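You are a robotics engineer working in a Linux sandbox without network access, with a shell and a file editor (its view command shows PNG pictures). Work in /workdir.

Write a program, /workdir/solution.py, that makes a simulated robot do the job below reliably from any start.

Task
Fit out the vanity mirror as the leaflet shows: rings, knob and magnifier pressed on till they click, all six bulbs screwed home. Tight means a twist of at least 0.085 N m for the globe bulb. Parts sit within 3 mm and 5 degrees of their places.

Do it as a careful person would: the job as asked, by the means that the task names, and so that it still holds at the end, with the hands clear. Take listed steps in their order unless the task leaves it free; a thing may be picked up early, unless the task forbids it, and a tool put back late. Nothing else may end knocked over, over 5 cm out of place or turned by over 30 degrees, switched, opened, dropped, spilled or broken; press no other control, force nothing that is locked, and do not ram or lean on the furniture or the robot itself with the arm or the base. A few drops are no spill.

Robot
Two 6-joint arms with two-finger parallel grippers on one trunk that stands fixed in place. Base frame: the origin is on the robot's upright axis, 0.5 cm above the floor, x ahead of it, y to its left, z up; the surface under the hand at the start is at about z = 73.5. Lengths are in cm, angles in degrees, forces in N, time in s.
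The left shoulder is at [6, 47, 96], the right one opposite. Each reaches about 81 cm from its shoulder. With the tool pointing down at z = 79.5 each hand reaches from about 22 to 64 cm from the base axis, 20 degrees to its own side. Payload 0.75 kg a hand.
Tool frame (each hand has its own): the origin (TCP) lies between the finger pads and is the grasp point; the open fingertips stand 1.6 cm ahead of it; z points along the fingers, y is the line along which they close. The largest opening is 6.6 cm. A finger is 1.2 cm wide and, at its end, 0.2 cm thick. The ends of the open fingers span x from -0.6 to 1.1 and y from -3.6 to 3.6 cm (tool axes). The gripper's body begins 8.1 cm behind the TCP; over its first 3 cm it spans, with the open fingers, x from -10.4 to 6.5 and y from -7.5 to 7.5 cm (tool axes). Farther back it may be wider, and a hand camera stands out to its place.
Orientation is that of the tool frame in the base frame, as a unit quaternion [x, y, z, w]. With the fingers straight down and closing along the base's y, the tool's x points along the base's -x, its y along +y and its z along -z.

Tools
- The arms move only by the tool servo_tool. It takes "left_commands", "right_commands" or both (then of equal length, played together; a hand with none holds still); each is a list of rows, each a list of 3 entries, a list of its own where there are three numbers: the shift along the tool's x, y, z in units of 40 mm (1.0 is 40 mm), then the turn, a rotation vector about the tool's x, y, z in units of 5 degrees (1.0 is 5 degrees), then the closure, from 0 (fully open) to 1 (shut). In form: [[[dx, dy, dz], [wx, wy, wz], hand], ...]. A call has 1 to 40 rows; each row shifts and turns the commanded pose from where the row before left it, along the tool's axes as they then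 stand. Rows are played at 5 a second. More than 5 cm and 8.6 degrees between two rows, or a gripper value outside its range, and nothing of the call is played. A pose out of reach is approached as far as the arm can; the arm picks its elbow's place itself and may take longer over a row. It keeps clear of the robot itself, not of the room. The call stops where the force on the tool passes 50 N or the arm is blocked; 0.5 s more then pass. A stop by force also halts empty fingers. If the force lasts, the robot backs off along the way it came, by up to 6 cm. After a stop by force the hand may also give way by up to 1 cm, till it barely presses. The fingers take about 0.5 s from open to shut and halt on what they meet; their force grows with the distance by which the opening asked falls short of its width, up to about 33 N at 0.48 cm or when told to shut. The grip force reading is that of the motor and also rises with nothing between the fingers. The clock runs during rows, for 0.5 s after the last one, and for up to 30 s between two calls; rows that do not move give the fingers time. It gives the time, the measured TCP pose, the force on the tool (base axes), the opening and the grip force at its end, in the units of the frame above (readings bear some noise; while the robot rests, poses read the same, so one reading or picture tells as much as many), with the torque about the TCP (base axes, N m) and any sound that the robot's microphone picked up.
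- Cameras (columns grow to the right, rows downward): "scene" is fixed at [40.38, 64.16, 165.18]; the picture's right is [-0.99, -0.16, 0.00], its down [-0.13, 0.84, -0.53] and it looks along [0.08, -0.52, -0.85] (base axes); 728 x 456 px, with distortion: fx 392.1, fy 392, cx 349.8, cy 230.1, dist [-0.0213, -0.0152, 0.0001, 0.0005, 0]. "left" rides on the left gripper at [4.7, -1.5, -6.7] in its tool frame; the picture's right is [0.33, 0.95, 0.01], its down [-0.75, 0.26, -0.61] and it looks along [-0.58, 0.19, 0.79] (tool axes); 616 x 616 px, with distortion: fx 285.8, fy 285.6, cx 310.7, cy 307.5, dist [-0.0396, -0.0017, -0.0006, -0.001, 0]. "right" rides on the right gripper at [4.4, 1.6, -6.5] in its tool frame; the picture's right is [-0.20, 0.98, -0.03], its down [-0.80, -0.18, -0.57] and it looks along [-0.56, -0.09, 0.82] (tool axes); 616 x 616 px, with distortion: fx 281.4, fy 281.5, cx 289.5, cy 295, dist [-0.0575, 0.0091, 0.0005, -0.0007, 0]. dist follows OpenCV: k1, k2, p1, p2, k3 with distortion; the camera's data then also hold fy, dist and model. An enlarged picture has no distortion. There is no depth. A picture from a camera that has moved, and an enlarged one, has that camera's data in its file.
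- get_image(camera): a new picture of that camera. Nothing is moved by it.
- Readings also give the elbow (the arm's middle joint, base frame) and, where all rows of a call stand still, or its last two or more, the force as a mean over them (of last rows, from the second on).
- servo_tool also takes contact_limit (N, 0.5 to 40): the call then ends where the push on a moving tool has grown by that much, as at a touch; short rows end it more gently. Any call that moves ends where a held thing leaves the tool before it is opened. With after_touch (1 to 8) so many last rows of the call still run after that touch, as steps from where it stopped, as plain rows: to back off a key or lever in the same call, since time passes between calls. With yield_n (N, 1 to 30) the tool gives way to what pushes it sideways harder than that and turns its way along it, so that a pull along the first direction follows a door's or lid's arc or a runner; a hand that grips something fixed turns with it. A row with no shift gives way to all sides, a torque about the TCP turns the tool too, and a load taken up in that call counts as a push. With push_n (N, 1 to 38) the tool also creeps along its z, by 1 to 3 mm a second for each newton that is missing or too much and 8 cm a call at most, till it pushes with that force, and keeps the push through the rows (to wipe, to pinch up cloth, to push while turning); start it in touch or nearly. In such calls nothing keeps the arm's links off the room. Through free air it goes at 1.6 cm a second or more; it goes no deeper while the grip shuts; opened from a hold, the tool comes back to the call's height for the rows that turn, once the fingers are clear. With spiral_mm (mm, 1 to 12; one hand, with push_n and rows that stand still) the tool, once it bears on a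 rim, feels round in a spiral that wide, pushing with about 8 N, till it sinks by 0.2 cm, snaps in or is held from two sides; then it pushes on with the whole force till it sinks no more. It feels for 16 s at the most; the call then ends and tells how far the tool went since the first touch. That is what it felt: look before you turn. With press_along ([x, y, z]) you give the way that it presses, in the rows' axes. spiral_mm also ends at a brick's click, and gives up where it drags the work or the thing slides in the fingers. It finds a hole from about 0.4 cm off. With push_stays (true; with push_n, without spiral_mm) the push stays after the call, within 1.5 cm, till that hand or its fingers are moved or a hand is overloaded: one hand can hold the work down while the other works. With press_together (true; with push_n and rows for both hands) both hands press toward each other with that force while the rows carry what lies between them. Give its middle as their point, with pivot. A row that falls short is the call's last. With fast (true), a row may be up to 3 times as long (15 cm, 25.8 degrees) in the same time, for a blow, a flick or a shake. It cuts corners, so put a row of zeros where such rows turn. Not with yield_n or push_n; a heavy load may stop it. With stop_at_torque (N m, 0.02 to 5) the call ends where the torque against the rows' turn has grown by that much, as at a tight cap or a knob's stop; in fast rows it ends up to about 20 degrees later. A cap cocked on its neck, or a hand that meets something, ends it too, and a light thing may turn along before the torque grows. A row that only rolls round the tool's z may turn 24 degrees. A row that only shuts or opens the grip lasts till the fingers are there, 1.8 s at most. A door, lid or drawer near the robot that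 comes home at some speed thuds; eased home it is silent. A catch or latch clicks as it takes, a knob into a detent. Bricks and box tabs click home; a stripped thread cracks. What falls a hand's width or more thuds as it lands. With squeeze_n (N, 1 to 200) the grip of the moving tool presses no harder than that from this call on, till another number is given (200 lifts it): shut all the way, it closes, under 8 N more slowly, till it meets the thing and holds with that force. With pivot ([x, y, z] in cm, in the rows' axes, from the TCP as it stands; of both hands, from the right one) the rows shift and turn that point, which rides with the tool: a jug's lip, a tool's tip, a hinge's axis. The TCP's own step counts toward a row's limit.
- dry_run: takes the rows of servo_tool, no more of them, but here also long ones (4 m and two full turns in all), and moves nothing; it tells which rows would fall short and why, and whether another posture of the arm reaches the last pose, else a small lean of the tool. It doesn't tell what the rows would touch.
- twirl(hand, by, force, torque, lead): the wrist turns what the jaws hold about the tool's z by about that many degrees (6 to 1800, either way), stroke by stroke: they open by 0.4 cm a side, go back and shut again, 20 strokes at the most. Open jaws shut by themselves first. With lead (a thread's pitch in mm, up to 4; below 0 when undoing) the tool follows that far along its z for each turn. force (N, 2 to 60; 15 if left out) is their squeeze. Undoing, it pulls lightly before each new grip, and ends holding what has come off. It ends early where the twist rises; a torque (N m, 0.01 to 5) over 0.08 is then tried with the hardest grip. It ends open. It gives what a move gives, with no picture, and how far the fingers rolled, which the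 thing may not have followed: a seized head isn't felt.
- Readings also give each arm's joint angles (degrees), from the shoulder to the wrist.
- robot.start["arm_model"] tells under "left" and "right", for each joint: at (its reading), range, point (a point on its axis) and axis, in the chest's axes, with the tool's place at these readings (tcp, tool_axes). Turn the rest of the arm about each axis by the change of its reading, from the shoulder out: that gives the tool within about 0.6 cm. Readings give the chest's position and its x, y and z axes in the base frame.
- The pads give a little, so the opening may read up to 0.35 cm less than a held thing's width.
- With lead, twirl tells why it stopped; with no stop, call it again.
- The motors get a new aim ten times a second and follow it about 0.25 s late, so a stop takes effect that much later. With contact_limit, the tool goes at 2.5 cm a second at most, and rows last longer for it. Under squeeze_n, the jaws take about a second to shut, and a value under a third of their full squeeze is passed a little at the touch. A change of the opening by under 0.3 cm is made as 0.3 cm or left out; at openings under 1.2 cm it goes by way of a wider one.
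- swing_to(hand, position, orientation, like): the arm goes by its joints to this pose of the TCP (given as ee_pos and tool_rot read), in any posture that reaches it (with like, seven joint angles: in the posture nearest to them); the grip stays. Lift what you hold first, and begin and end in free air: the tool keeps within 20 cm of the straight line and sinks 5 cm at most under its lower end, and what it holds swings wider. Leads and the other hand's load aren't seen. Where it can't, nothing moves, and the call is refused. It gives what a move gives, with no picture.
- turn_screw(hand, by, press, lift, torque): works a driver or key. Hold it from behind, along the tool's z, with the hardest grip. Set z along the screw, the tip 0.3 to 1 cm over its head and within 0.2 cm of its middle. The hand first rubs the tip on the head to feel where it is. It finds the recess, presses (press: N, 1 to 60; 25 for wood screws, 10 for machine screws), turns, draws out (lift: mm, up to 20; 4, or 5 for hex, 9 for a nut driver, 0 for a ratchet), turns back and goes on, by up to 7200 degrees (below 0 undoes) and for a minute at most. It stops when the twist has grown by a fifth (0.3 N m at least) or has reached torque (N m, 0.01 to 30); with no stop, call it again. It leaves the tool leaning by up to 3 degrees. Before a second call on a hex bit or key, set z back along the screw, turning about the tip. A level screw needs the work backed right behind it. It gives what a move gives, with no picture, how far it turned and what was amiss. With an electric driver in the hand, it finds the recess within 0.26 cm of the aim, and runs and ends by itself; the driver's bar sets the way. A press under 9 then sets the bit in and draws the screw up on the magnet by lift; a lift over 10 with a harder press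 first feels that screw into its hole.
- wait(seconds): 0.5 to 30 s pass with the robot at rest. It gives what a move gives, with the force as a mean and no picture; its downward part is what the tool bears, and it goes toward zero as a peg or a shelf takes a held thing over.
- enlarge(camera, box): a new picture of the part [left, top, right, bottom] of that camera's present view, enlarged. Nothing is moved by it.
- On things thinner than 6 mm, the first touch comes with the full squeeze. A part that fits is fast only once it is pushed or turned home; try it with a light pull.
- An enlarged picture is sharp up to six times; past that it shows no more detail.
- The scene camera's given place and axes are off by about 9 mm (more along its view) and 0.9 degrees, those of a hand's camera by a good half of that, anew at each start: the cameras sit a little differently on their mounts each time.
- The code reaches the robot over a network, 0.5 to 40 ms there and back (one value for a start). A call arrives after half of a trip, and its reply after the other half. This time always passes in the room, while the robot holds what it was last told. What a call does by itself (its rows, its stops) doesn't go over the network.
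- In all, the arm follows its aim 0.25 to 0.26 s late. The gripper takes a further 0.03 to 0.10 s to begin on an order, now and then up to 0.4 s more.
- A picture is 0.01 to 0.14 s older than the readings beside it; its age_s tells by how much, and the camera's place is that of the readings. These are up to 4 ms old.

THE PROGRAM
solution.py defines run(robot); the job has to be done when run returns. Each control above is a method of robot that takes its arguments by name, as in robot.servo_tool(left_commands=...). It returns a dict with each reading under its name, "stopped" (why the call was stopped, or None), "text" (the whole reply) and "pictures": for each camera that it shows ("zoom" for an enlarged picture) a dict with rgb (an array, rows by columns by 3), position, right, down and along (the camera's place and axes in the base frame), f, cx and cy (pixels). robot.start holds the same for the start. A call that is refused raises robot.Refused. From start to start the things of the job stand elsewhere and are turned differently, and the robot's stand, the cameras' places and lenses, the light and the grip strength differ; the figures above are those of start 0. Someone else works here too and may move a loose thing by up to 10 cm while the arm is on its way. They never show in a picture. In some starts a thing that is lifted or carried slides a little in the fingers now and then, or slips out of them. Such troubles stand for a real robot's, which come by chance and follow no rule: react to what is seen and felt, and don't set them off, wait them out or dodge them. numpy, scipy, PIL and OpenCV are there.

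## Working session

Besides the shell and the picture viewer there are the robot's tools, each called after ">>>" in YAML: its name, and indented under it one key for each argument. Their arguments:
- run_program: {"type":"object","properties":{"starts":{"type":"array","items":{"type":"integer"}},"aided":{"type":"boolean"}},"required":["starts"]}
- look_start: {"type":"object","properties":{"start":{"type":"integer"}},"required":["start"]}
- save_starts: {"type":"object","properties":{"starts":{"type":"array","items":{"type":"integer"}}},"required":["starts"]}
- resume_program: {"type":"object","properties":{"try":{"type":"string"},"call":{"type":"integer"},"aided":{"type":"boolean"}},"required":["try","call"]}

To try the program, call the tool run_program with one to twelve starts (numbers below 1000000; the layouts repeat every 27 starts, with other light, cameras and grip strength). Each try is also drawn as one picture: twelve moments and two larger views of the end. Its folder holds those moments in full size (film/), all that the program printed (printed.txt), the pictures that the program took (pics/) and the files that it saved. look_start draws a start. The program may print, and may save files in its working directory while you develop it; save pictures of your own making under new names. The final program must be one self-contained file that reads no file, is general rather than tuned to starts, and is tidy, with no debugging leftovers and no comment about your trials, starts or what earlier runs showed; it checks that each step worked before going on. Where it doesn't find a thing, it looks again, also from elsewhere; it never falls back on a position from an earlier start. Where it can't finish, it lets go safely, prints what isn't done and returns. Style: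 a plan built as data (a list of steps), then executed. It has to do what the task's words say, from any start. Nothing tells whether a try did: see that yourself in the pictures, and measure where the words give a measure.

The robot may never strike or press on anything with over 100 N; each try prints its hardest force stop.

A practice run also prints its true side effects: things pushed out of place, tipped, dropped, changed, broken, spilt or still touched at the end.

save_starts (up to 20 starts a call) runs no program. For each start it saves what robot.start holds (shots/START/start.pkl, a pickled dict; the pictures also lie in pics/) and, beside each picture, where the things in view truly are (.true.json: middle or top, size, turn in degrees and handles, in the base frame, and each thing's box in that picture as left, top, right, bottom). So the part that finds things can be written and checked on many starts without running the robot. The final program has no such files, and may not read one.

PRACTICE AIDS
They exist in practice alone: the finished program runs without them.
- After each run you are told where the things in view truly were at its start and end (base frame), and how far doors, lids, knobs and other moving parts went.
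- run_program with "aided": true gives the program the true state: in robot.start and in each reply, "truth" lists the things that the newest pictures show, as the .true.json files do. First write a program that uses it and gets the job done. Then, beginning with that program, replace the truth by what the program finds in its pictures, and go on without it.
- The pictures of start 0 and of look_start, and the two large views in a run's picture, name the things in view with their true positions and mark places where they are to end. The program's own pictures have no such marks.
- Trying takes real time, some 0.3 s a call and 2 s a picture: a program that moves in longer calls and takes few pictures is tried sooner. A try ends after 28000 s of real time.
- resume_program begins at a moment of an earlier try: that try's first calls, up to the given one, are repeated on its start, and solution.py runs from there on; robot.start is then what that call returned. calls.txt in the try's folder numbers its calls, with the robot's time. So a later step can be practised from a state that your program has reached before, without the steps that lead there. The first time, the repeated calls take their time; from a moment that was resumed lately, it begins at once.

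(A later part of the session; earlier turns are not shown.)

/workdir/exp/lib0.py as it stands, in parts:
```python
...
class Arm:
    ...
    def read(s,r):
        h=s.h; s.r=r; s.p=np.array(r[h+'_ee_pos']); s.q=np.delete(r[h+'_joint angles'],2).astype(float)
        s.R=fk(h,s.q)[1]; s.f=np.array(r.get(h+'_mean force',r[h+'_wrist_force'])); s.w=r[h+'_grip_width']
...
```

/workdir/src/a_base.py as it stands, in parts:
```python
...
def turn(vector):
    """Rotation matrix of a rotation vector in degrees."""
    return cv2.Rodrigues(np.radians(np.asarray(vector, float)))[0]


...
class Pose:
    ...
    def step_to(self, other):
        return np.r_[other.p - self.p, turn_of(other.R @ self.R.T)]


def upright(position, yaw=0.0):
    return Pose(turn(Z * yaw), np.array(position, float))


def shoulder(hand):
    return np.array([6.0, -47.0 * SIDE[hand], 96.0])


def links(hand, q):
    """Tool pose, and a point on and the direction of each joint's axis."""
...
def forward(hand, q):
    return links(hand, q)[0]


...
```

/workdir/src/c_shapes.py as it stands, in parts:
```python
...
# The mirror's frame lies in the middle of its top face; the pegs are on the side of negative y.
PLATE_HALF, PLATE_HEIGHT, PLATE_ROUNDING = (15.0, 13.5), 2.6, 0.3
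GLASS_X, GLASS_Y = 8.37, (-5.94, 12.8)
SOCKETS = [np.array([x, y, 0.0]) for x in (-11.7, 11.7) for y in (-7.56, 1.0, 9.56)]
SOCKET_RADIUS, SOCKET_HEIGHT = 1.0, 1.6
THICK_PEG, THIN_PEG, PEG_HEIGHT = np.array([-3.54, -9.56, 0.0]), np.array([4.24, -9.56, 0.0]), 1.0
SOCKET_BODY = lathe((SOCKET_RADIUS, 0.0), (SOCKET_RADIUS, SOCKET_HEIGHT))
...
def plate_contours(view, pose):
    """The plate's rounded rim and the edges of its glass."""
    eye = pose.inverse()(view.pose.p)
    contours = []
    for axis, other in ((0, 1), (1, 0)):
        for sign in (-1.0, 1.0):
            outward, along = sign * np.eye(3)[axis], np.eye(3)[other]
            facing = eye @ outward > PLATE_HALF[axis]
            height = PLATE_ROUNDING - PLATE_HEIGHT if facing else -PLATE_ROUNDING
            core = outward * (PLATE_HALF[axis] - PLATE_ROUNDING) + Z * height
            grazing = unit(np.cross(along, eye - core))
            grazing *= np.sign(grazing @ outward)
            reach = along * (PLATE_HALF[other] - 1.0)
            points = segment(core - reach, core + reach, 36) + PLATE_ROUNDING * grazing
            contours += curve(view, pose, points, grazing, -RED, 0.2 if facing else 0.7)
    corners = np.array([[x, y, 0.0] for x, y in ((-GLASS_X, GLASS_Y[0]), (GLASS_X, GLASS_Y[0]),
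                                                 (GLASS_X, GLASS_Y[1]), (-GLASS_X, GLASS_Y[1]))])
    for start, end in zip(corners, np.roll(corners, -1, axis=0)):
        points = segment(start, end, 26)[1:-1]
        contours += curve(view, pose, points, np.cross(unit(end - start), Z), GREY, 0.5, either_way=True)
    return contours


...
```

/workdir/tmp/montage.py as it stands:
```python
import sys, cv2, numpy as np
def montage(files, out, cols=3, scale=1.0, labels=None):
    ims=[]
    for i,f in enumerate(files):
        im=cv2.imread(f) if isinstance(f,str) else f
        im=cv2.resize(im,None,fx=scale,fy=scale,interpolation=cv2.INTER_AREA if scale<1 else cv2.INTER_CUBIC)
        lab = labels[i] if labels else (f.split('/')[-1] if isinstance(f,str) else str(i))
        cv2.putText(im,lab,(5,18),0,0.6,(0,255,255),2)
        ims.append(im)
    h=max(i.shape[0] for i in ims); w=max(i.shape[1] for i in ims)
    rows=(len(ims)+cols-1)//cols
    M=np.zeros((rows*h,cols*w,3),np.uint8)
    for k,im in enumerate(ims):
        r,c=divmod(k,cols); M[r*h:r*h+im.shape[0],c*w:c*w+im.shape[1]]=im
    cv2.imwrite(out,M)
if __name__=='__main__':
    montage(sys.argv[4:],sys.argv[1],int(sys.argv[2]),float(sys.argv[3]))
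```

```bash
cd /workdir; python3 - <<'E'
s=open('src/c_shapes.py').read()
s=s.replace("2.6, 0.3\n","2.6, 0.4\n").replace("8.37, (-5.94, 12.8)","8.3, (-6.4, 12.2)").replace("(-11.7, 11.7) for y in (-7.56, 1.0, 9.56)","(-11.6, 11.6) for y in (-8.0, 0.5, 9.0)").replace("[-3.54, -9.56, 0.0]","[-3.5, -10.0, 0.0]").replace("[4.24, -9.56, 0.0]","[4.2, -10.0, 0.0]").replace("height = PLATE_ROUNDING - PLATE_HEIGHT if","height = 0.6 - PLATE_HEIGHT if")
open('src/c_shapes.py','w').write(s)
E
python3 tmp/k1.py | awk '{printf "%s ",$3} END{print ""}'
cat > tmp/k2.py <<'E'
import pickle
exec(open('src/a_base.py').read())
from scipy.optimize import least_squares
np.set_printoptions(precision=2,suppress=True,linewidth=200)
K=[k for k in pickle.load(open('tmp/k1.pkl','rb'))[:33] if k[4]>.75]
def model(h,q,t):
    tool,P,A=links(h,q); lever=np.array([np.cross(tool.p-tool.R[:,2]*8-p,-Z)@a for p,a in zip(P,A)])/50
    dq=t[:6].copy(); dq[[1,2,4]]+=t[6:9]*lever[[1,2,4]]
    T=forward(h,q+dq); T=T@Pose(turn(t[12:15]),t[9:12]); s=shoulder(h); B=Pose(turn(t[18:21]),s+t[15:18])@upright(-s)
    return B@T
for name,pri in dict(joints=[2]*6+[1e-3]*15,sag=[2]*6+[1]*3+[1e-3]*12,tool=[2]*6+[1e-3]*3+[.3]*3+[2]*3+[1e-3]*6,sagtool=[2]*6+[1]*3+[.3]*3+[2]*3+[1e-3]*6,all=[2]*6+[1]*3+[.3]*3+[2]*3+[.5]*3+[.5]*3).items():
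    def res(z,raw=False):
        r=[]
        for k in K:
            t=z[:21] if k[0]=='left' else z[21:42]; e=model(k[0],k[1],t).step_to(Pose(k[2],k[3]+z[42:45])); r.append(e if raw else e/[.05,.05,.05,.15,.15,.15])
        return np.array(r) if raw else np.r_[np.ravel(r),z[:42]/np.tile(pri,2),z[42:]/.1]
    z=least_squares(res,np.zeros(45),loss='soft_l1').x; r=res(z,True)
    print(name,'rms',r.std(0),'\n L',z[:21],'\n R',z[21:])
    if name=='sagtool':
        for k,e in zip(K,r): print(k[6],k[0],e,k[5])
E
python3 tmp/k2.py
```

```text
0.2 0.19 1.0 0.97 0.92 1.0 0.94 0.93 0.89 0.98 0.92 0.93 0.8 0.99 0.93 0.97 0.96 0.91 0.99 0.91 0.91 0.9 0.91 0.96 0.9 0.79 1.0 0.97 0.86 0.93 0.87 0.86 0.99 0.8 1.0 1.0 1.0 1.0 
joints rms [0.05 0.06 0.04 0.08 0.11 0.05] 
 L [-0.61  0.33 -0.54  1.11  0.53 -0.2  -0.   -0.   -0.   -0.    0.   -0.    0.    0.    0.    0.    0.    0.    0.   -0.    0.  ] 
 R [-0.82 -0.34  0.26  2.32 -0.38 -0.24 -0.   -0.   -0.   -0.    0.    0.   -0.   -0.   -0.   -0.   -0.   -0.    0.    0.   -0.    0.11 -0.1   0.02]
sag rms [0.04 0.06 0.03 0.09 0.11 0.05] 
 L [-0.59  0.43 -0.53  1.1   0.55 -0.17 -0.08 -0.1   0.09 -0.    0.   -0.    0.    0.    0.    0.    0.    0.    0.   -0.    0.  ] 
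 R [-0.83 -0.43  0.47  2.32 -0.37 -0.24  0.07 -0.29 -0.45 -0.    0.    0.    0.   -0.   -0.   -0.   -0.   -0.    0.    0.   -0.    0.1  -0.13  0.02]
tool rms [0.04 0.05 0.03 0.06 0.09 0.05] 
 L [-0.45  0.33 -0.38  1.13  0.2  -0.03 -0.   -0.    0.   -0.03  0.16 -0.01 -0.04  0.22  0.03  0.    0.   -0.    0.   -0.    0.  ] 
 R [-0.92 -0.33  0.35  2.29 -0.26 -0.16 -0.   -0.   -0.   -0.08  0.04  0.02 -0.03 -0.23 -0.16 -0.   -0.    0.    0.    0.   -0.    0.13 -0.14 -0.03]
sagtool rms [0.04 0.05 0.03 0.06 0.08 0.05] 
 L [-0.44  0.39 -0.42  1.13  0.23 -0.02 -0.05  0.03  0.02 -0.03  0.15 -0.02 -0.04  0.22  0.02  0.    0.   -0.    0.   -0.    0.  ] 
 R [-0.92 -0.4   0.52  2.3  -0.23 -0.16  0.06 -0.3  -0.33 -0.08  0.04  0.01 -0.02 -0.24 -0.16 -0.   -0.    0.    0.    0.   -0.    0.12 -0.15 -0.01]
[[ 0.   -0.   -0.   -0.    0.    0.  ]
 [-0.    0.    0.   -0.    0.   -0.  ]
 [-0.    0.    0.    0.    0.01  0.  ]
 [-0.   -0.    0.    0.03  0.01  0.  ]
 [ 0.    0.    0.01  0.01  0.04  0.  ]
 [ 0.   -0.    0.    0.    0.    0.  ]] left [-0.05  0.02 -0.02  0.01 -0.17 -0.09] [ 0.13  0.37  0.22  0.06 -0.22 -0.2 ]
[[ 0.    0.   -0.   -0.    0.    0.  ]
 [ 0.    0.    0.   -0.    0.    0.  ]
 [-0.    0.    0.    0.    0.    0.  ]
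 [-0.   -0.    0.    0.01 -0.    0.  ]
 [ 0.    0.    0.   -0.    0.02  0.  ]
 [ 0.    0.    0.    0.    0.    0.  ]] left [-0.01 -0.   -0.01  0.09 -0.13 -0.05] [ 0.07  0.78  0.39  0.08 -0.23 -0.13]
[[ 0.    0.   -0.   -0.    0.    0.  ]
 [ 0.    0.    0.   -0.    0.    0.  ]
 [-0.    0.    0.    0.    0.    0.  ]
 [-0.   -0.    0.    0.01 -0.    0.  ]
 [ 0.    0.    0.   -0.    0.01  0.  ]
 [ 0.    0.    0.    0.    0.    0.  ]] left [ 0.03  0.02 -0.01  0.04 -0.07 -0.03] [ 0.06  1.06  0.11  0.07 -0.19 -0.13]
[[ 0.    0.   -0.    0.   -0.    0.  ]
 [ 0.    0.   -0.   -0.   -0.    0.  ]
 [-0.   -0.    0.   -0.    0.    0.  ]
 [ 0.   -0.   -0.    0.01 -0.    0.  ]
 [-0.   -0.    0.   -0.    0.01  0.  ]
 [ 0.    0.    0.    0.    0.    0.  ]] left [ 0.11 -0.03 -0.    0.07  0.05 -0.05] [ 0.08  0.8   0.09  0.07 -0.26  0.3 ]
[[ 0. -0. -0. -0.  0.  0.]
 [-0.  0.  0.  0.  0.  0.]
 [-0.  0.  0. -0.  0.  0.]
 [-0.  0. -0.  0.  0.  0.]
 [ 0.  0.  0.  0.  0. -0.]
 [ 0.  0.  0.  0. -0.  0.]] left [-0.    0.1   0.01 -0.04 -0.03 -0.05] [ 0.02  0.54  0.09  0.3  -0.39 -0.31]
[[ 0.   -0.   -0.   -0.   -0.    0.  ]
 [-0.    0.    0.    0.    0.    0.  ]
 [-0.    0.    0.   -0.    0.    0.  ]
 [-0.    0.   -0.    0.   -0.    0.  ]
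 [-0.    0.    0.   -0.    0.01  0.  ]
 [ 0.    0.    0.    0.    0.    0.  ]] left [ 0.04  0.01 -0.02 -0.05  0.01  0.01] [ 0.01 -1.56  0.64  0.12 -0.65  0.51]
[[ 0. -0. -0. -0. -0.  0.]
 [-0.  0.  0.  0.  0.  0.]
 [-0.  0.  0. -0.  0.  0.]
 [-0.  0. -0.  0. -0.  0.]
 [-0.  0.  0. -0.  0.  0.]
 [ 0.  0.  0.  0.  0.  0.]] left [ 0.05  0.05  0.   -0.06  0.15  0.04] [ 0.09 -1.3   0.63  2.92 -0.93 -2.67]
[[ 0.   -0.    0.    0.    0.    0.  ]
 [-0.    0.    0.    0.   -0.   -0.  ]
 [ 0.    0.    0.   -0.    0.    0.  ]
 [ 0.    0.   -0.    0.01  0.    0.  ]
 [ 0.   -0.    0.    0.    0.01  0.  ]
 [ 0.   -0.    0.    0.    0.    0.  ]] left [ 0.03 -0.11  0.04 -0.01 -0.01 -0.01] [-0.12  0.74 -0.57 -0.08  0.28  0.09]
[[ 0.   -0.   -0.   -0.   -0.    0.  ]
 [-0.    0.    0.    0.    0.   -0.  ]
 [-0.    0.    0.    0.    0.   -0.  ]
 [-0.    0.    0.    0.    0.    0.  ]
 [-0.    0.    0.    0.    0.01  0.  ]
 [ 0.   -0.   -0.    0.    0.    0.  ]] left [ 0.03 -0.11  0.03 -0.08  0.1  -0.01] [-0.06 -1.85  0.71 -0.3  -0.65  0.49]
[[ 0.    0.   -0.   -0.    0.   -0.  ]
 [ 0.    0.    0.   -0.    0.   -0.  ]
 [-0.    0.    0.    0.    0.    0.  ]
 [-0.   -0.    0.    0.01  0.    0.  ]
 [ 0.    0.    0.    0.    0.01 -0.  ]
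 [-0.   -0.    0.    0.   -0.    0.01]] left [-0.06  0.02 -0.02 -0.05  0.04  0.02] [ 0.03  0.7  -0.61  0.62  0.03 -0.47]
[[ 0.    0.   -0.   -0.    0.   -0.  ]
 [ 0.    0.    0.   -0.    0.   -0.  ]
 [-0.    0.    0.    0.   -0.    0.  ]
 [-0.   -0.    0.    0.01 -0.    0.01]
 [ 0.    0.   -0.   -0.    0.   -0.  ]
 [-0.   -0.    0.    0.01 -0.    0.01]] left [-0.04  0.07 -0.02 -0.07  0.15 -0.02] [ 0.   -1.87  0.64  1.58 -0.72 -1.52]
[[ 0.    0.   -0.   -0.    0.   -0.  ]
 [ 0.    0.   -0.   -0.    0.   -0.  ]
 [-0.   -0.    0.    0.    0.    0.  ]
 [-0.   -0.    0.    0.02 -0.    0.01]
 [ 0.    0.    0.   -0.    0.01 -0.  ]
 [-0.   -0.    0.    0.01 -0.    0.  ]] left [-0.07 -0.09  0.01  0.    0.06 -0.09] [-0.08  0.77 -0.47  0.07 -0.22  0.04]
[[ 0.   -0.   -0.   -0.   -0.    0.  ]
 [-0.    0.    0.    0.    0.   -0.  ]
 [-0.    0.    0.    0.    0.   -0.  ]
 [-0.    0.    0.    0.01  0.    0.  ]
 [-0.    0.    0.    0.    0.02 -0.  ]
 [ 0.   -0.   -0.    0.   -0.    0.01]] left [0.07 0.05 0.01 0.06 0.02 0.02] [-0.18 -1.38  0.7  -0.08 -0.43  0.12]
[[ 0.    0.   -0.    0.    0.   -0.  ]
 [ 0.    0.   -0.   -0.   -0.   -0.  ]
 [-0.   -0.    0.   -0.    0.   -0.  ]
 [ 0.   -0.   -0.    0.01  0.    0.  ]
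 [ 0.   -0.    0.    0.    0.03 -0.  ]
 [-0.   -0.   -0.    0.   -0.    0.  ]] right [ 0.07 -0.02  0.06 -0.07  0.12 -0.02] [ 0.15  0.95  0.19  0.11 -0.11 -0.09]
[[ 0.    0.   -0.    0.    0.   -0.  ]
 [ 0.    0.   -0.   -0.   -0.    0.  ]
 [-0.   -0.    0.   -0.    0.   -0.  ]
 [ 0.   -0.   -0.    0.01  0.    0.  ]
 [ 0.   -0.    0.    0.    0.01 -0.  ]
 [-0.    0.   -0.    0.   -0.    0.  ]] right [ 0.   -0.    0.01 -0.03  0.07 -0.  ] [ 0.18  0.96  0.2   0.16 -0.03 -0.12]
[[ 0.   -0.   -0.    0.    0.   -0.  ]
 [-0.    0.   -0.    0.   -0.    0.  ]
 [-0.   -0.    0.   -0.    0.   -0.  ]
 [ 0.    0.   -0.    0.    0.   -0.  ]
 [ 0.   -0.    0.    0.    0.01 -0.  ]
 [-0.    0.   -0.   -0.   -0.    0.  ]] right [-0.    0.01 -0.02  0.03  0.08  0.04] [ 0.2   0.96  0.21  0.19 -0.03 -0.16]
[[ 0.   -0.   -0.   -0.    0.   -0.  ]
 [-0.    0.    0.    0.   -0.    0.  ]
 [-0.    0.    0.    0.    0.   -0.  ]
 [-0.    0.    0.    0.01  0.    0.  ]
 [ 0.   -0.    0.    0.    0.01 -0.  ]
 [-0.    0.   -0.    0.   -0.    0.  ]] right [ 0.   -0.01  0.01  0.04  0.21  0.05] [ 0.15  0.58  0.2   0.04 -0.28  0.46]
[[ 0.  0. -0.  0.  0. -0.]
 [ 0.  0. -0.  0. -0.  0.]
 [-0. -0.  0.  0.  0. -0.]
 [ 0.  0.  0.  0. -0.  0.]
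 [ 0. -0.  0. -0.  0.  0.]
 [-0.  0. -0.  0.  0.  0.]] right [ 0.01  0.02 -0.01  0.06 -0.06  0.05] [ 0.    0.55  0.22  0.24 -0.3  -0.23]
[[ 0. -0. -0.  0.  0. -0.]
 [-0.  0. -0.  0. -0.  0.]
 [-0. -0.  0.  0.  0. -0.]
 [ 0.  0.  0.  0.  0. -0.]
 [ 0. -0.  0.  0.  0. -0.]
 [-0.  0. -0. -0. -0.  0.]] right [-0.04  0.02  0.01  0.02  0.07 -0.01] [ 0.01 -1.09  0.58  0.2  -0.59  0.43]
[[ 0.  0. -0.  0. -0. -0.]
 [ 0.  0. -0.  0. -0.  0.]
 [-0. -0.  0.  0. -0. -0.]
 [ 0.  0.  0.  0.  0.  0.]
 [-0. -0. -0.  0.  0. -0.]
 [-0.  0. -0.  0. -0.  0.]] right [-0.03  0.03  0.03  0.01  0.07 -0.05] [ 0.   -0.88  0.32 -0.59 -0.34  0.8 ]
[[ 0.    0.   -0.   -0.    0.   -0.  ]
 [ 0.    0.   -0.    0.    0.   -0.  ]
 [-0.   -0.    0.    0.    0.    0.  ]
 [-0.    0.    0.    0.01  0.    0.  ]
 [ 0.    0.    0.    0.    0.01 -0.  ]
 [-0.   -0.    0.    0.   -0.    0.  ]] right [-0.02 -0.07 -0.03 -0.01 -0.02  0.05] [-0.17  0.78 -0.4  -0.09 -0.07  0.15]
[[ 0.    0.   -0.    0.   -0.   -0.  ]
 [ 0.    0.   -0.    0.   -0.   -0.  ]
 [-0.   -0.    0.    0.    0.    0.  ]
 [ 0.    0.    0.    0.   -0.   -0.  ]
 [-0.   -0.    0.   -0.    0.01  0.  ]
 [-0.   -0.    0.   -0.    0.    0.  ]] right [-0.02 -0.04 -0.04 -0.03  0.06 -0.04] [-0.09 -1.26  0.55  0.61 -0.67 -0.76]
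[[ 0.    0.   -0.    0.    0.    0.  ]
 [ 0.    0.   -0.   -0.   -0.   -0.  ]
 [-0.   -0.    0.   -0.    0.   -0.  ]
 [ 0.   -0.   -0.    0.01 -0.    0.  ]
 [ 0.   -0.    0.   -0.    0.01  0.  ]
 [ 0.   -0.   -0.    0.    0.    0.01]] right [-0.03  0.04  0.03  0.09 -0.06 -0.07] [ 0.21  0.67 -0.55  0.81  0.27 -0.37]
[[ 0.    0.   -0.    0.   -0.    0.  ]
 [ 0.    0.   -0.   -0.   -0.   -0.  ]
 [-0.   -0.    0.   -0.    0.   -0.  ]
 [ 0.   -0.   -0.    0.01 -0.    0.01]
 [-0.   -0.    0.   -0.    0.   -0.  ]
 [ 0.   -0.   -0.    0.01 -0.    0.01]] right [-0.06  0.05  0.06 -0.04 -0.13 -0.01] [ 0.24 -1.42  0.63 -2.4  -0.76  2.8 ]
[[ 0.   -0.   -0.    0.    0.    0.  ]
 [-0.    0.    0.   -0.   -0.   -0.  ]
 [-0.    0.    0.   -0.    0.   -0.  ]
 [ 0.   -0.   -0.    0.01  0.    0.01]
 [ 0.   -0.    0.    0.    0.01  0.  ]
 [ 0.   -0.   -0.    0.01  0.    0.  ]] right [ 0.04 -0.09  0.03 -0.02  0.04 -0.1 ] [-0.15 -1.64 -0.38  0.08 -0.02  0.2 ]
[[ 0.    0.   -0.    0.   -0.   -0.  ]
 [ 0.    0.   -0.    0.   -0.    0.  ]
 [-0.   -0.    0.    0.    0.    0.  ]
 [ 0.    0.    0.    0.01  0.    0.  ]
 [-0.   -0.    0.    0.    0.01  0.  ]
 [-0.    0.    0.    0.    0.    0.  ]] right [ 0.02  0.01 -0.   -0.08  0.08 -0.02] [-0.14 -0.57  0.21  0.02  0.02  0.02]
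[[ 0. -0.  0. -0.  0. -0.]
 [-0.  0. -0. -0. -0.  0.]
 [ 0. -0.  0. -0.  0.  0.]
 [-0. -0. -0.  0.  0. -0.]
 [ 0. -0.  0.  0.  0. -0.]
 [-0.  0.  0. -0. -0.  0.]] right [-0.03 -0.03 -0.08  0.06  0.01  0.08] [  8.13 -10.16  14.39 -11.28 -15.6   13.24]
[[ 0. -0.  0.  0.  0. -0.]
 [-0.  0. -0.  0. -0.  0.]
 [ 0. -0.  0.  0.  0. -0.]
 [ 0.  0.  0.  0.  0. -0.]
 [ 0. -0.  0.  0.  0. -0.]
 [-0.  0. -0. -0. -0.  0.]] right [ 0.    0.02 -0.   -0.04 -0.06  0.01] [ 10.26  -5.92  11.36 -57.51 -25.07  59.55]
[[ 0.  0.  0. -0.  0. -0.]
 [ 0.  0.  0. -0.  0. -0.]
 [ 0.  0.  0. -0. -0. -0.]
 [-0. -0. -0.  0.  0.  0.]
 [ 0.  0. -0.  0.  0. -0.]
 [-0. -0. -0.  0. -0.  0.]] right [-0.   -0.   -0.04  0.11 -0.    0.01] [  8.01  -9.25  14.51 -12.1  -15.2   12.55]
[[ 0. -0. -0.  0.  0. -0.]
 [-0.  0. -0.  0. -0.  0.]
 [-0. -0.  0.  0. -0. -0.]
 [ 0.  0.  0.  0.  0. -0.]
 [ 0. -0. -0.  0.  0. -0.]
 [-0.  0. -0. -0. -0.  0.]] right [-0.    0.02 -0.    0.03 -0.02 -0.  ] [  9.71  -5.44  10.26 -51.5  -22.57  51.84]
[[ 0.    0.   -0.    0.    0.    0.  ]
 [ 0.    0.   -0.   -0.    0.   -0.  ]
 [-0.   -0.    0.   -0.01 -0.   -0.  ]
 [ 0.   -0.   -0.01  0.03  0.01  0.  ]
 [ 0.    0.   -0.    0.01  0.01  0.  ]
 [ 0.   -0.   -0.    0.    0.    0.  ]] right [-0.04 -0.02 -0.02  0.11 -0.06 -0.05] [  7.43 -12.86  22.3  -12.13 -18.05   8.38]
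[[ 0.   -0.   -0.    0.    0.    0.  ]
 [-0.    0.   -0.   -0.    0.   -0.  ]
 [-0.   -0.    0.   -0.   -0.   -0.  ]
 [ 0.   -0.   -0.    0.01  0.    0.  ]
 [ 0.    0.   -0.    0.    0.    0.  ]
 [ 0.   -0.   -0.    0.    0.    0.  ]] right [-0.01  0.02  0.01  0.18 -0.07 -0.06] [  8.56  -6.24  10.05 -40.39 -18.7   38.64]
[[ 0.   -0.   -0.    0.01  0.    0.01]
 [-0.    0.    0.   -0.01 -0.   -0.01]
 [-0.    0.    0.   -0.01  0.   -0.  ]
 [ 0.01 -0.01 -0.01  0.06  0.02  0.04]
 [ 0.   -0.    0.    0.02  0.04  0.02]
 [ 0.01 -0.01 -0.    0.04  0.02  0.03]] right [ 0.03 -0.14  0.01 -0.02 -0.01 -0.09] [ 12.58 -15.52  17.81 -27.42 -17.77  24.14]
all rms [0.01 0.02 0.02 0.04 0.05 0.03] 
 L [ 0.01  0.06 -0.1   1.29  0.26  0.16  0.09 -0.12  0.06 -0.05  0.01 -0.01 -0.15  0.21 -0.16  0.41  0.38 -0.1  -0.01 -0.16 -0.  ] 
 R [-1.06  0.17 -0.09  2.18 -0.26 -0.24 -0.19  0.02 -0.29 -0.1   0.03 -0.02  0.09 -0.13 -0.24 -0.39  0.06  0.05  0.16  0.21 -0.06 -0.   -0.01  0.  ]
```

```bash
cd /workdir && ls -la . src exp tmp runs | head -120
```

```text
.:
total 48
drwxr-xr-x  9 agent agent 4096 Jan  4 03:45 .
drwxr-xr-x 22 root  root  4096 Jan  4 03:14 ..
drwxr-xr-x  2 agent agent 4096 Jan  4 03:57 exp
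drwxr-xr-x  2 agent agent 4096 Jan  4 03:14 pics
drwxr-xr-x  9 agent agent 4096 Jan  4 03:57 runs
drwxr-xr-x 29 agent agent 4096 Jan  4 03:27 shots
-rw-r--r--  1 agent agent 7982 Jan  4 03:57 solution.py
drwxr-xr-x  2 agent agent 4096 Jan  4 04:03 src
drwxr-xr-x  3 agent agent 4096 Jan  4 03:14 start0
drwxr-xr-x  2 agent agent 4096 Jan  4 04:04 tmp

exp:
total 36
drwxr-xr-x 2 agent agent 4096 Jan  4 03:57 .
drwxr-xr-x 9 agent agent 4096 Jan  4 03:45 ..
-rw-r--r-- 1 agent agent 1451 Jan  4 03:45 e1.py
-rw-r--r-- 1 agent agent 1957 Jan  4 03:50 e2.py
-rw-r--r-- 1 agent agent 1168 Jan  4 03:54 e3.py
-rw-r--r-- 1 agent agent 1127 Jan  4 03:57 e4.py
-rw-r--r-- 1 agent agent 4123 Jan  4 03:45 lib0.py
-rw-r--r-- 1 agent agent 2732 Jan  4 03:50 vis0.py

runs:
total 36
drwxr-xr-x 9 agent agent 4096 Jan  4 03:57 .
drwxr-xr-x 9 agent agent 4096 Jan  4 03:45 ..
drwxr-xr-x 3 agent agent 4096 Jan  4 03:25 002_start1
drwxr-xr-x 4 agent agent 4096 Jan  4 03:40 004_start0
drwxr-xr-x 4 agent agent 4096 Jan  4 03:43 005_start0
drwxr-xr-x 4 agent agent 4096 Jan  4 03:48 006_start25
drwxr-xr-x 4 agent agent 4096 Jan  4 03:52 007_start25
drwxr-xr-x 4 agent agent 4096 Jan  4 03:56 008_start12
drwxr-xr-x 4 agent agent 4096 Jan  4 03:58 009_start12

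src:
total 32
drwxr-xr-x 2 agent agent 4096 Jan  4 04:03 .
drwxr-xr-x 9 agent agent 4096 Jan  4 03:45 ..
-rw-r--r-- 1 agent agent 4760 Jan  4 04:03 a_base.py
-rw-r--r-- 1 agent agent 9781 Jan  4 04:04 b_vision.py
-rw-r--r-- 1 agent agent 3521 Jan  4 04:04 c_shapes.py

tmp:
total 6136
drwxr-xr-x 2 agent agent    4096 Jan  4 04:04 .
drwxr-xr-x 9 agent agent    4096 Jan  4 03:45 ..
-rw-r--r-- 1 agent agent    3841 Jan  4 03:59 f1.py
-rw-r--r-- 1 agent agent     598 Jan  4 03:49 g1.py
-rw-r--r-- 1 agent agent    1577 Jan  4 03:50 g2.pkl
-rw-r--r-- 1 agent agent    4087 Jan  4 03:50 g2.py
-rw-r--r-- 1 agent agent    2038 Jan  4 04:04 g3.py
-rw-r--r-- 1 agent agent   29523 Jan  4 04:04 k1.pkl
-rw-r--r-- 1 agent agent    2420 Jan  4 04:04 k1.py
-rw-r--r-- 1 agent agent    1253 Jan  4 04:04 k2.py
-rw-r--r-- 1 agent agent    1146 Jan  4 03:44 kin0.py
-rw-r--r-- 1 agent agent 1447850 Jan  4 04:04 m0.png
-rw-r--r-- 1 agent agent 2147924 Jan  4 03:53 m1.png
-rw-r--r-- 1 agent agent 2602939 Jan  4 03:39 m2.png
-rw-r--r-- 1 agent agent     833 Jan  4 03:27 montage.py
```

```bash
cd /workdir && cat src/a_base.py
```

```text
"""Fits out the vanity mirror: knob and magnifier, six trim rings, six bulbs.

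Lengths are in cm, angles in degrees, forces in N. The hand cameras follow the mirror's edges to learn how
far each arm truly is from its readings, and every part is measured in the fingers before it is put on.
"""
import math
from dataclasses import dataclass

import cv2
import numpy as np
from scipy.spatial.transform import Rotation

# ---------------------------------------------------------------- geometry

SIDE = {"left": -1.0, "right": 1.0}
UPPER_ARM, ELBOW_OFFSET, FOREARM, HAND = 30.585, 11.227, 30.0, 19.97
TOOL_AXES = np.array([[0.0, 0.0, 1.0], [0.0, 1.0, 0.0], [-1.0, 0.0, 0.0]])
X, Y, Z = np.eye(3)


class Trouble(Exception):
    """A step did not work as planned."""


def norm(v):
    return float(np.linalg.norm(v))


def unit(v):
    return np.asarray(v, float) / max(norm(v), 1e-9)


def flat(v):
    return np.array([v[0], v[1], 0.0])


def heading(v):
    return math.degrees(math.atan2(v[1], v[0]))


def wrap(angle):
    return (angle + 180.0) % 360.0 - 180.0


def angle_between(a, b):
    return math.degrees(math.acos(np.clip(unit(a) @ unit(b), -1.0, 1.0)))


def turn(vector):
    """Rotation matrix of a rotation vector in degrees."""
    return cv2.Rodrigues(np.radians(np.asarray(vector, float)))[0]


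def turn_of(matrix):
    return Rotation.from_matrix(matrix).as_rotvec(degrees=True)


def turn_between(a, b):
    return turn(unit(np.cross(a, b)) * angle_between(a, b))


@dataclass
class Pose:
    R: np.ndarray
    p: np.ndarray

    def __matmul__(self, other):
        return Pose(self.R @ other.R, self.R @ other.p + self.p)

    def __call__(self, points):
        return np.asarray(points, float) @ self.R.T + self.p

    def inverse(self):
        return Pose(self.R.T, -self.R.T @ self.p)

    def shifted(self, by):
        return Pose(self.R, self.p + by)

    def nudged(self, step):
        """Shifted by step[:3] and turned about its own origin by step[3:]."""
        return Pose(turn(step[3:]) @ self.R, self.p + step[:3])

    def step_to(self, other):
        return np.r_[other.p - self.p, turn_of(other.R @ self.R.T)]


def upright(position, yaw=0.0):
    return Pose(turn(Z * yaw), np.array(position, float))


def shoulder(hand):
    return np.array([6.0, -47.0 * SIDE[hand], 96.0])


def links(hand, q):
    """Tool pose, and a point on and the direction of each joint's axis."""
    s, root = SIDE[hand], shoulder(hand)
    waist = turn(Z * s * q[0])
    elbow = root + waist @ turn(Y * (q[1] + ELBOW_OFFSET)) @ (Z * UPPER_ARM)
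    forearm = waist @ turn(Y * (q[1] + q[2] - 90.0))
    wrist = elbow + forearm[:, 0] * FOREARM
    rolled = forearm @ turn(X * s * q[3])
    flange = rolled @ turn(Y * q[4]) @ turn(X * s * q[5])
    points = np.array([root, root, elbow, wrist, wrist, wrist])
    axes = np.array([s * Z, waist[:, 1], waist[:, 1], s * forearm[:, 0], rolled[:, 1], s * flange[:, 0]])
    return Pose(flange @ TOOL_AXES, wrist + flange[:, 0] * HAND), points, axes


def forward(hand, q):
    return links(hand, q)[0]


def jacobian(hand, q):
    """Tool shift and turn for one degree of each joint."""
    tool, points, axes = links(hand, q)
    return np.c_[np.radians(np.cross(axes, tool.p - points)), axes].T


def inverse(hand, tool, near):
    """Joint angles of a tool pose, on the wrist's branch nearest to `near`; None if out of reach."""
    s = SIDE[hand]
    wrist = tool.p - tool.R[:, 2] * HAND - shoulder(hand)
    span = norm(wrist)
    if not 12.0 < span < UPPER_ARM + FOREARM - 0.05:
        return None
    rise = math.degrees(math.asin(wrist[2] / span))
    upper = math.degrees(math.acos((UPPER_ARM ** 2 + span ** 2 - FOREARM ** 2) / (2 * UPPER_ARM * span)))
    fore = math.degrees(math.acos((FOREARM ** 2 + span ** 2 - UPPER_ARM ** 2) / (2 * FOREARM * span)))
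    lift, pitch = 90.0 - rise - upper - ELBOW_OFFSET, fore - rise
    rest = (turn(Z * heading(wrist)) @ turn(Y * pitch)).T @ tool.R @ TOOL_AXES.T
    bend = math.degrees(math.acos(np.clip(rest[0, 0], -1.0, 1.0)))
    roll = math.degrees(math.atan2(rest[1, 0], -rest[2, 0]))
    if abs(wrap(roll - s * near[3])) > 90.0:
        roll, bend = wrap(roll + 180.0), -bend
    last = (turn(X * roll) @ turn(Y * bend)).T @ rest
    spin = math.degrees(math.atan2(last[2, 1], last[1, 1]))
    return np.array([s * heading(wrist), lift, pitch + 90.0 - lift, s * roll, bend, s * spin])


def leaning(hand, position, lean=0.0, roll=0.0, aside=0.0):
    """Tool pose that points down and by `lean` away from the shoulder (turned `aside`), rolled about its z."""
    away = heading(np.asarray(position) - shoulder(hand)) + aside
    return Pose(turn(Z * away) @ turn(Y * (90.0 - lean)) @ TOOL_AXES @ turn(Z * roll), np.array(position, float))
```

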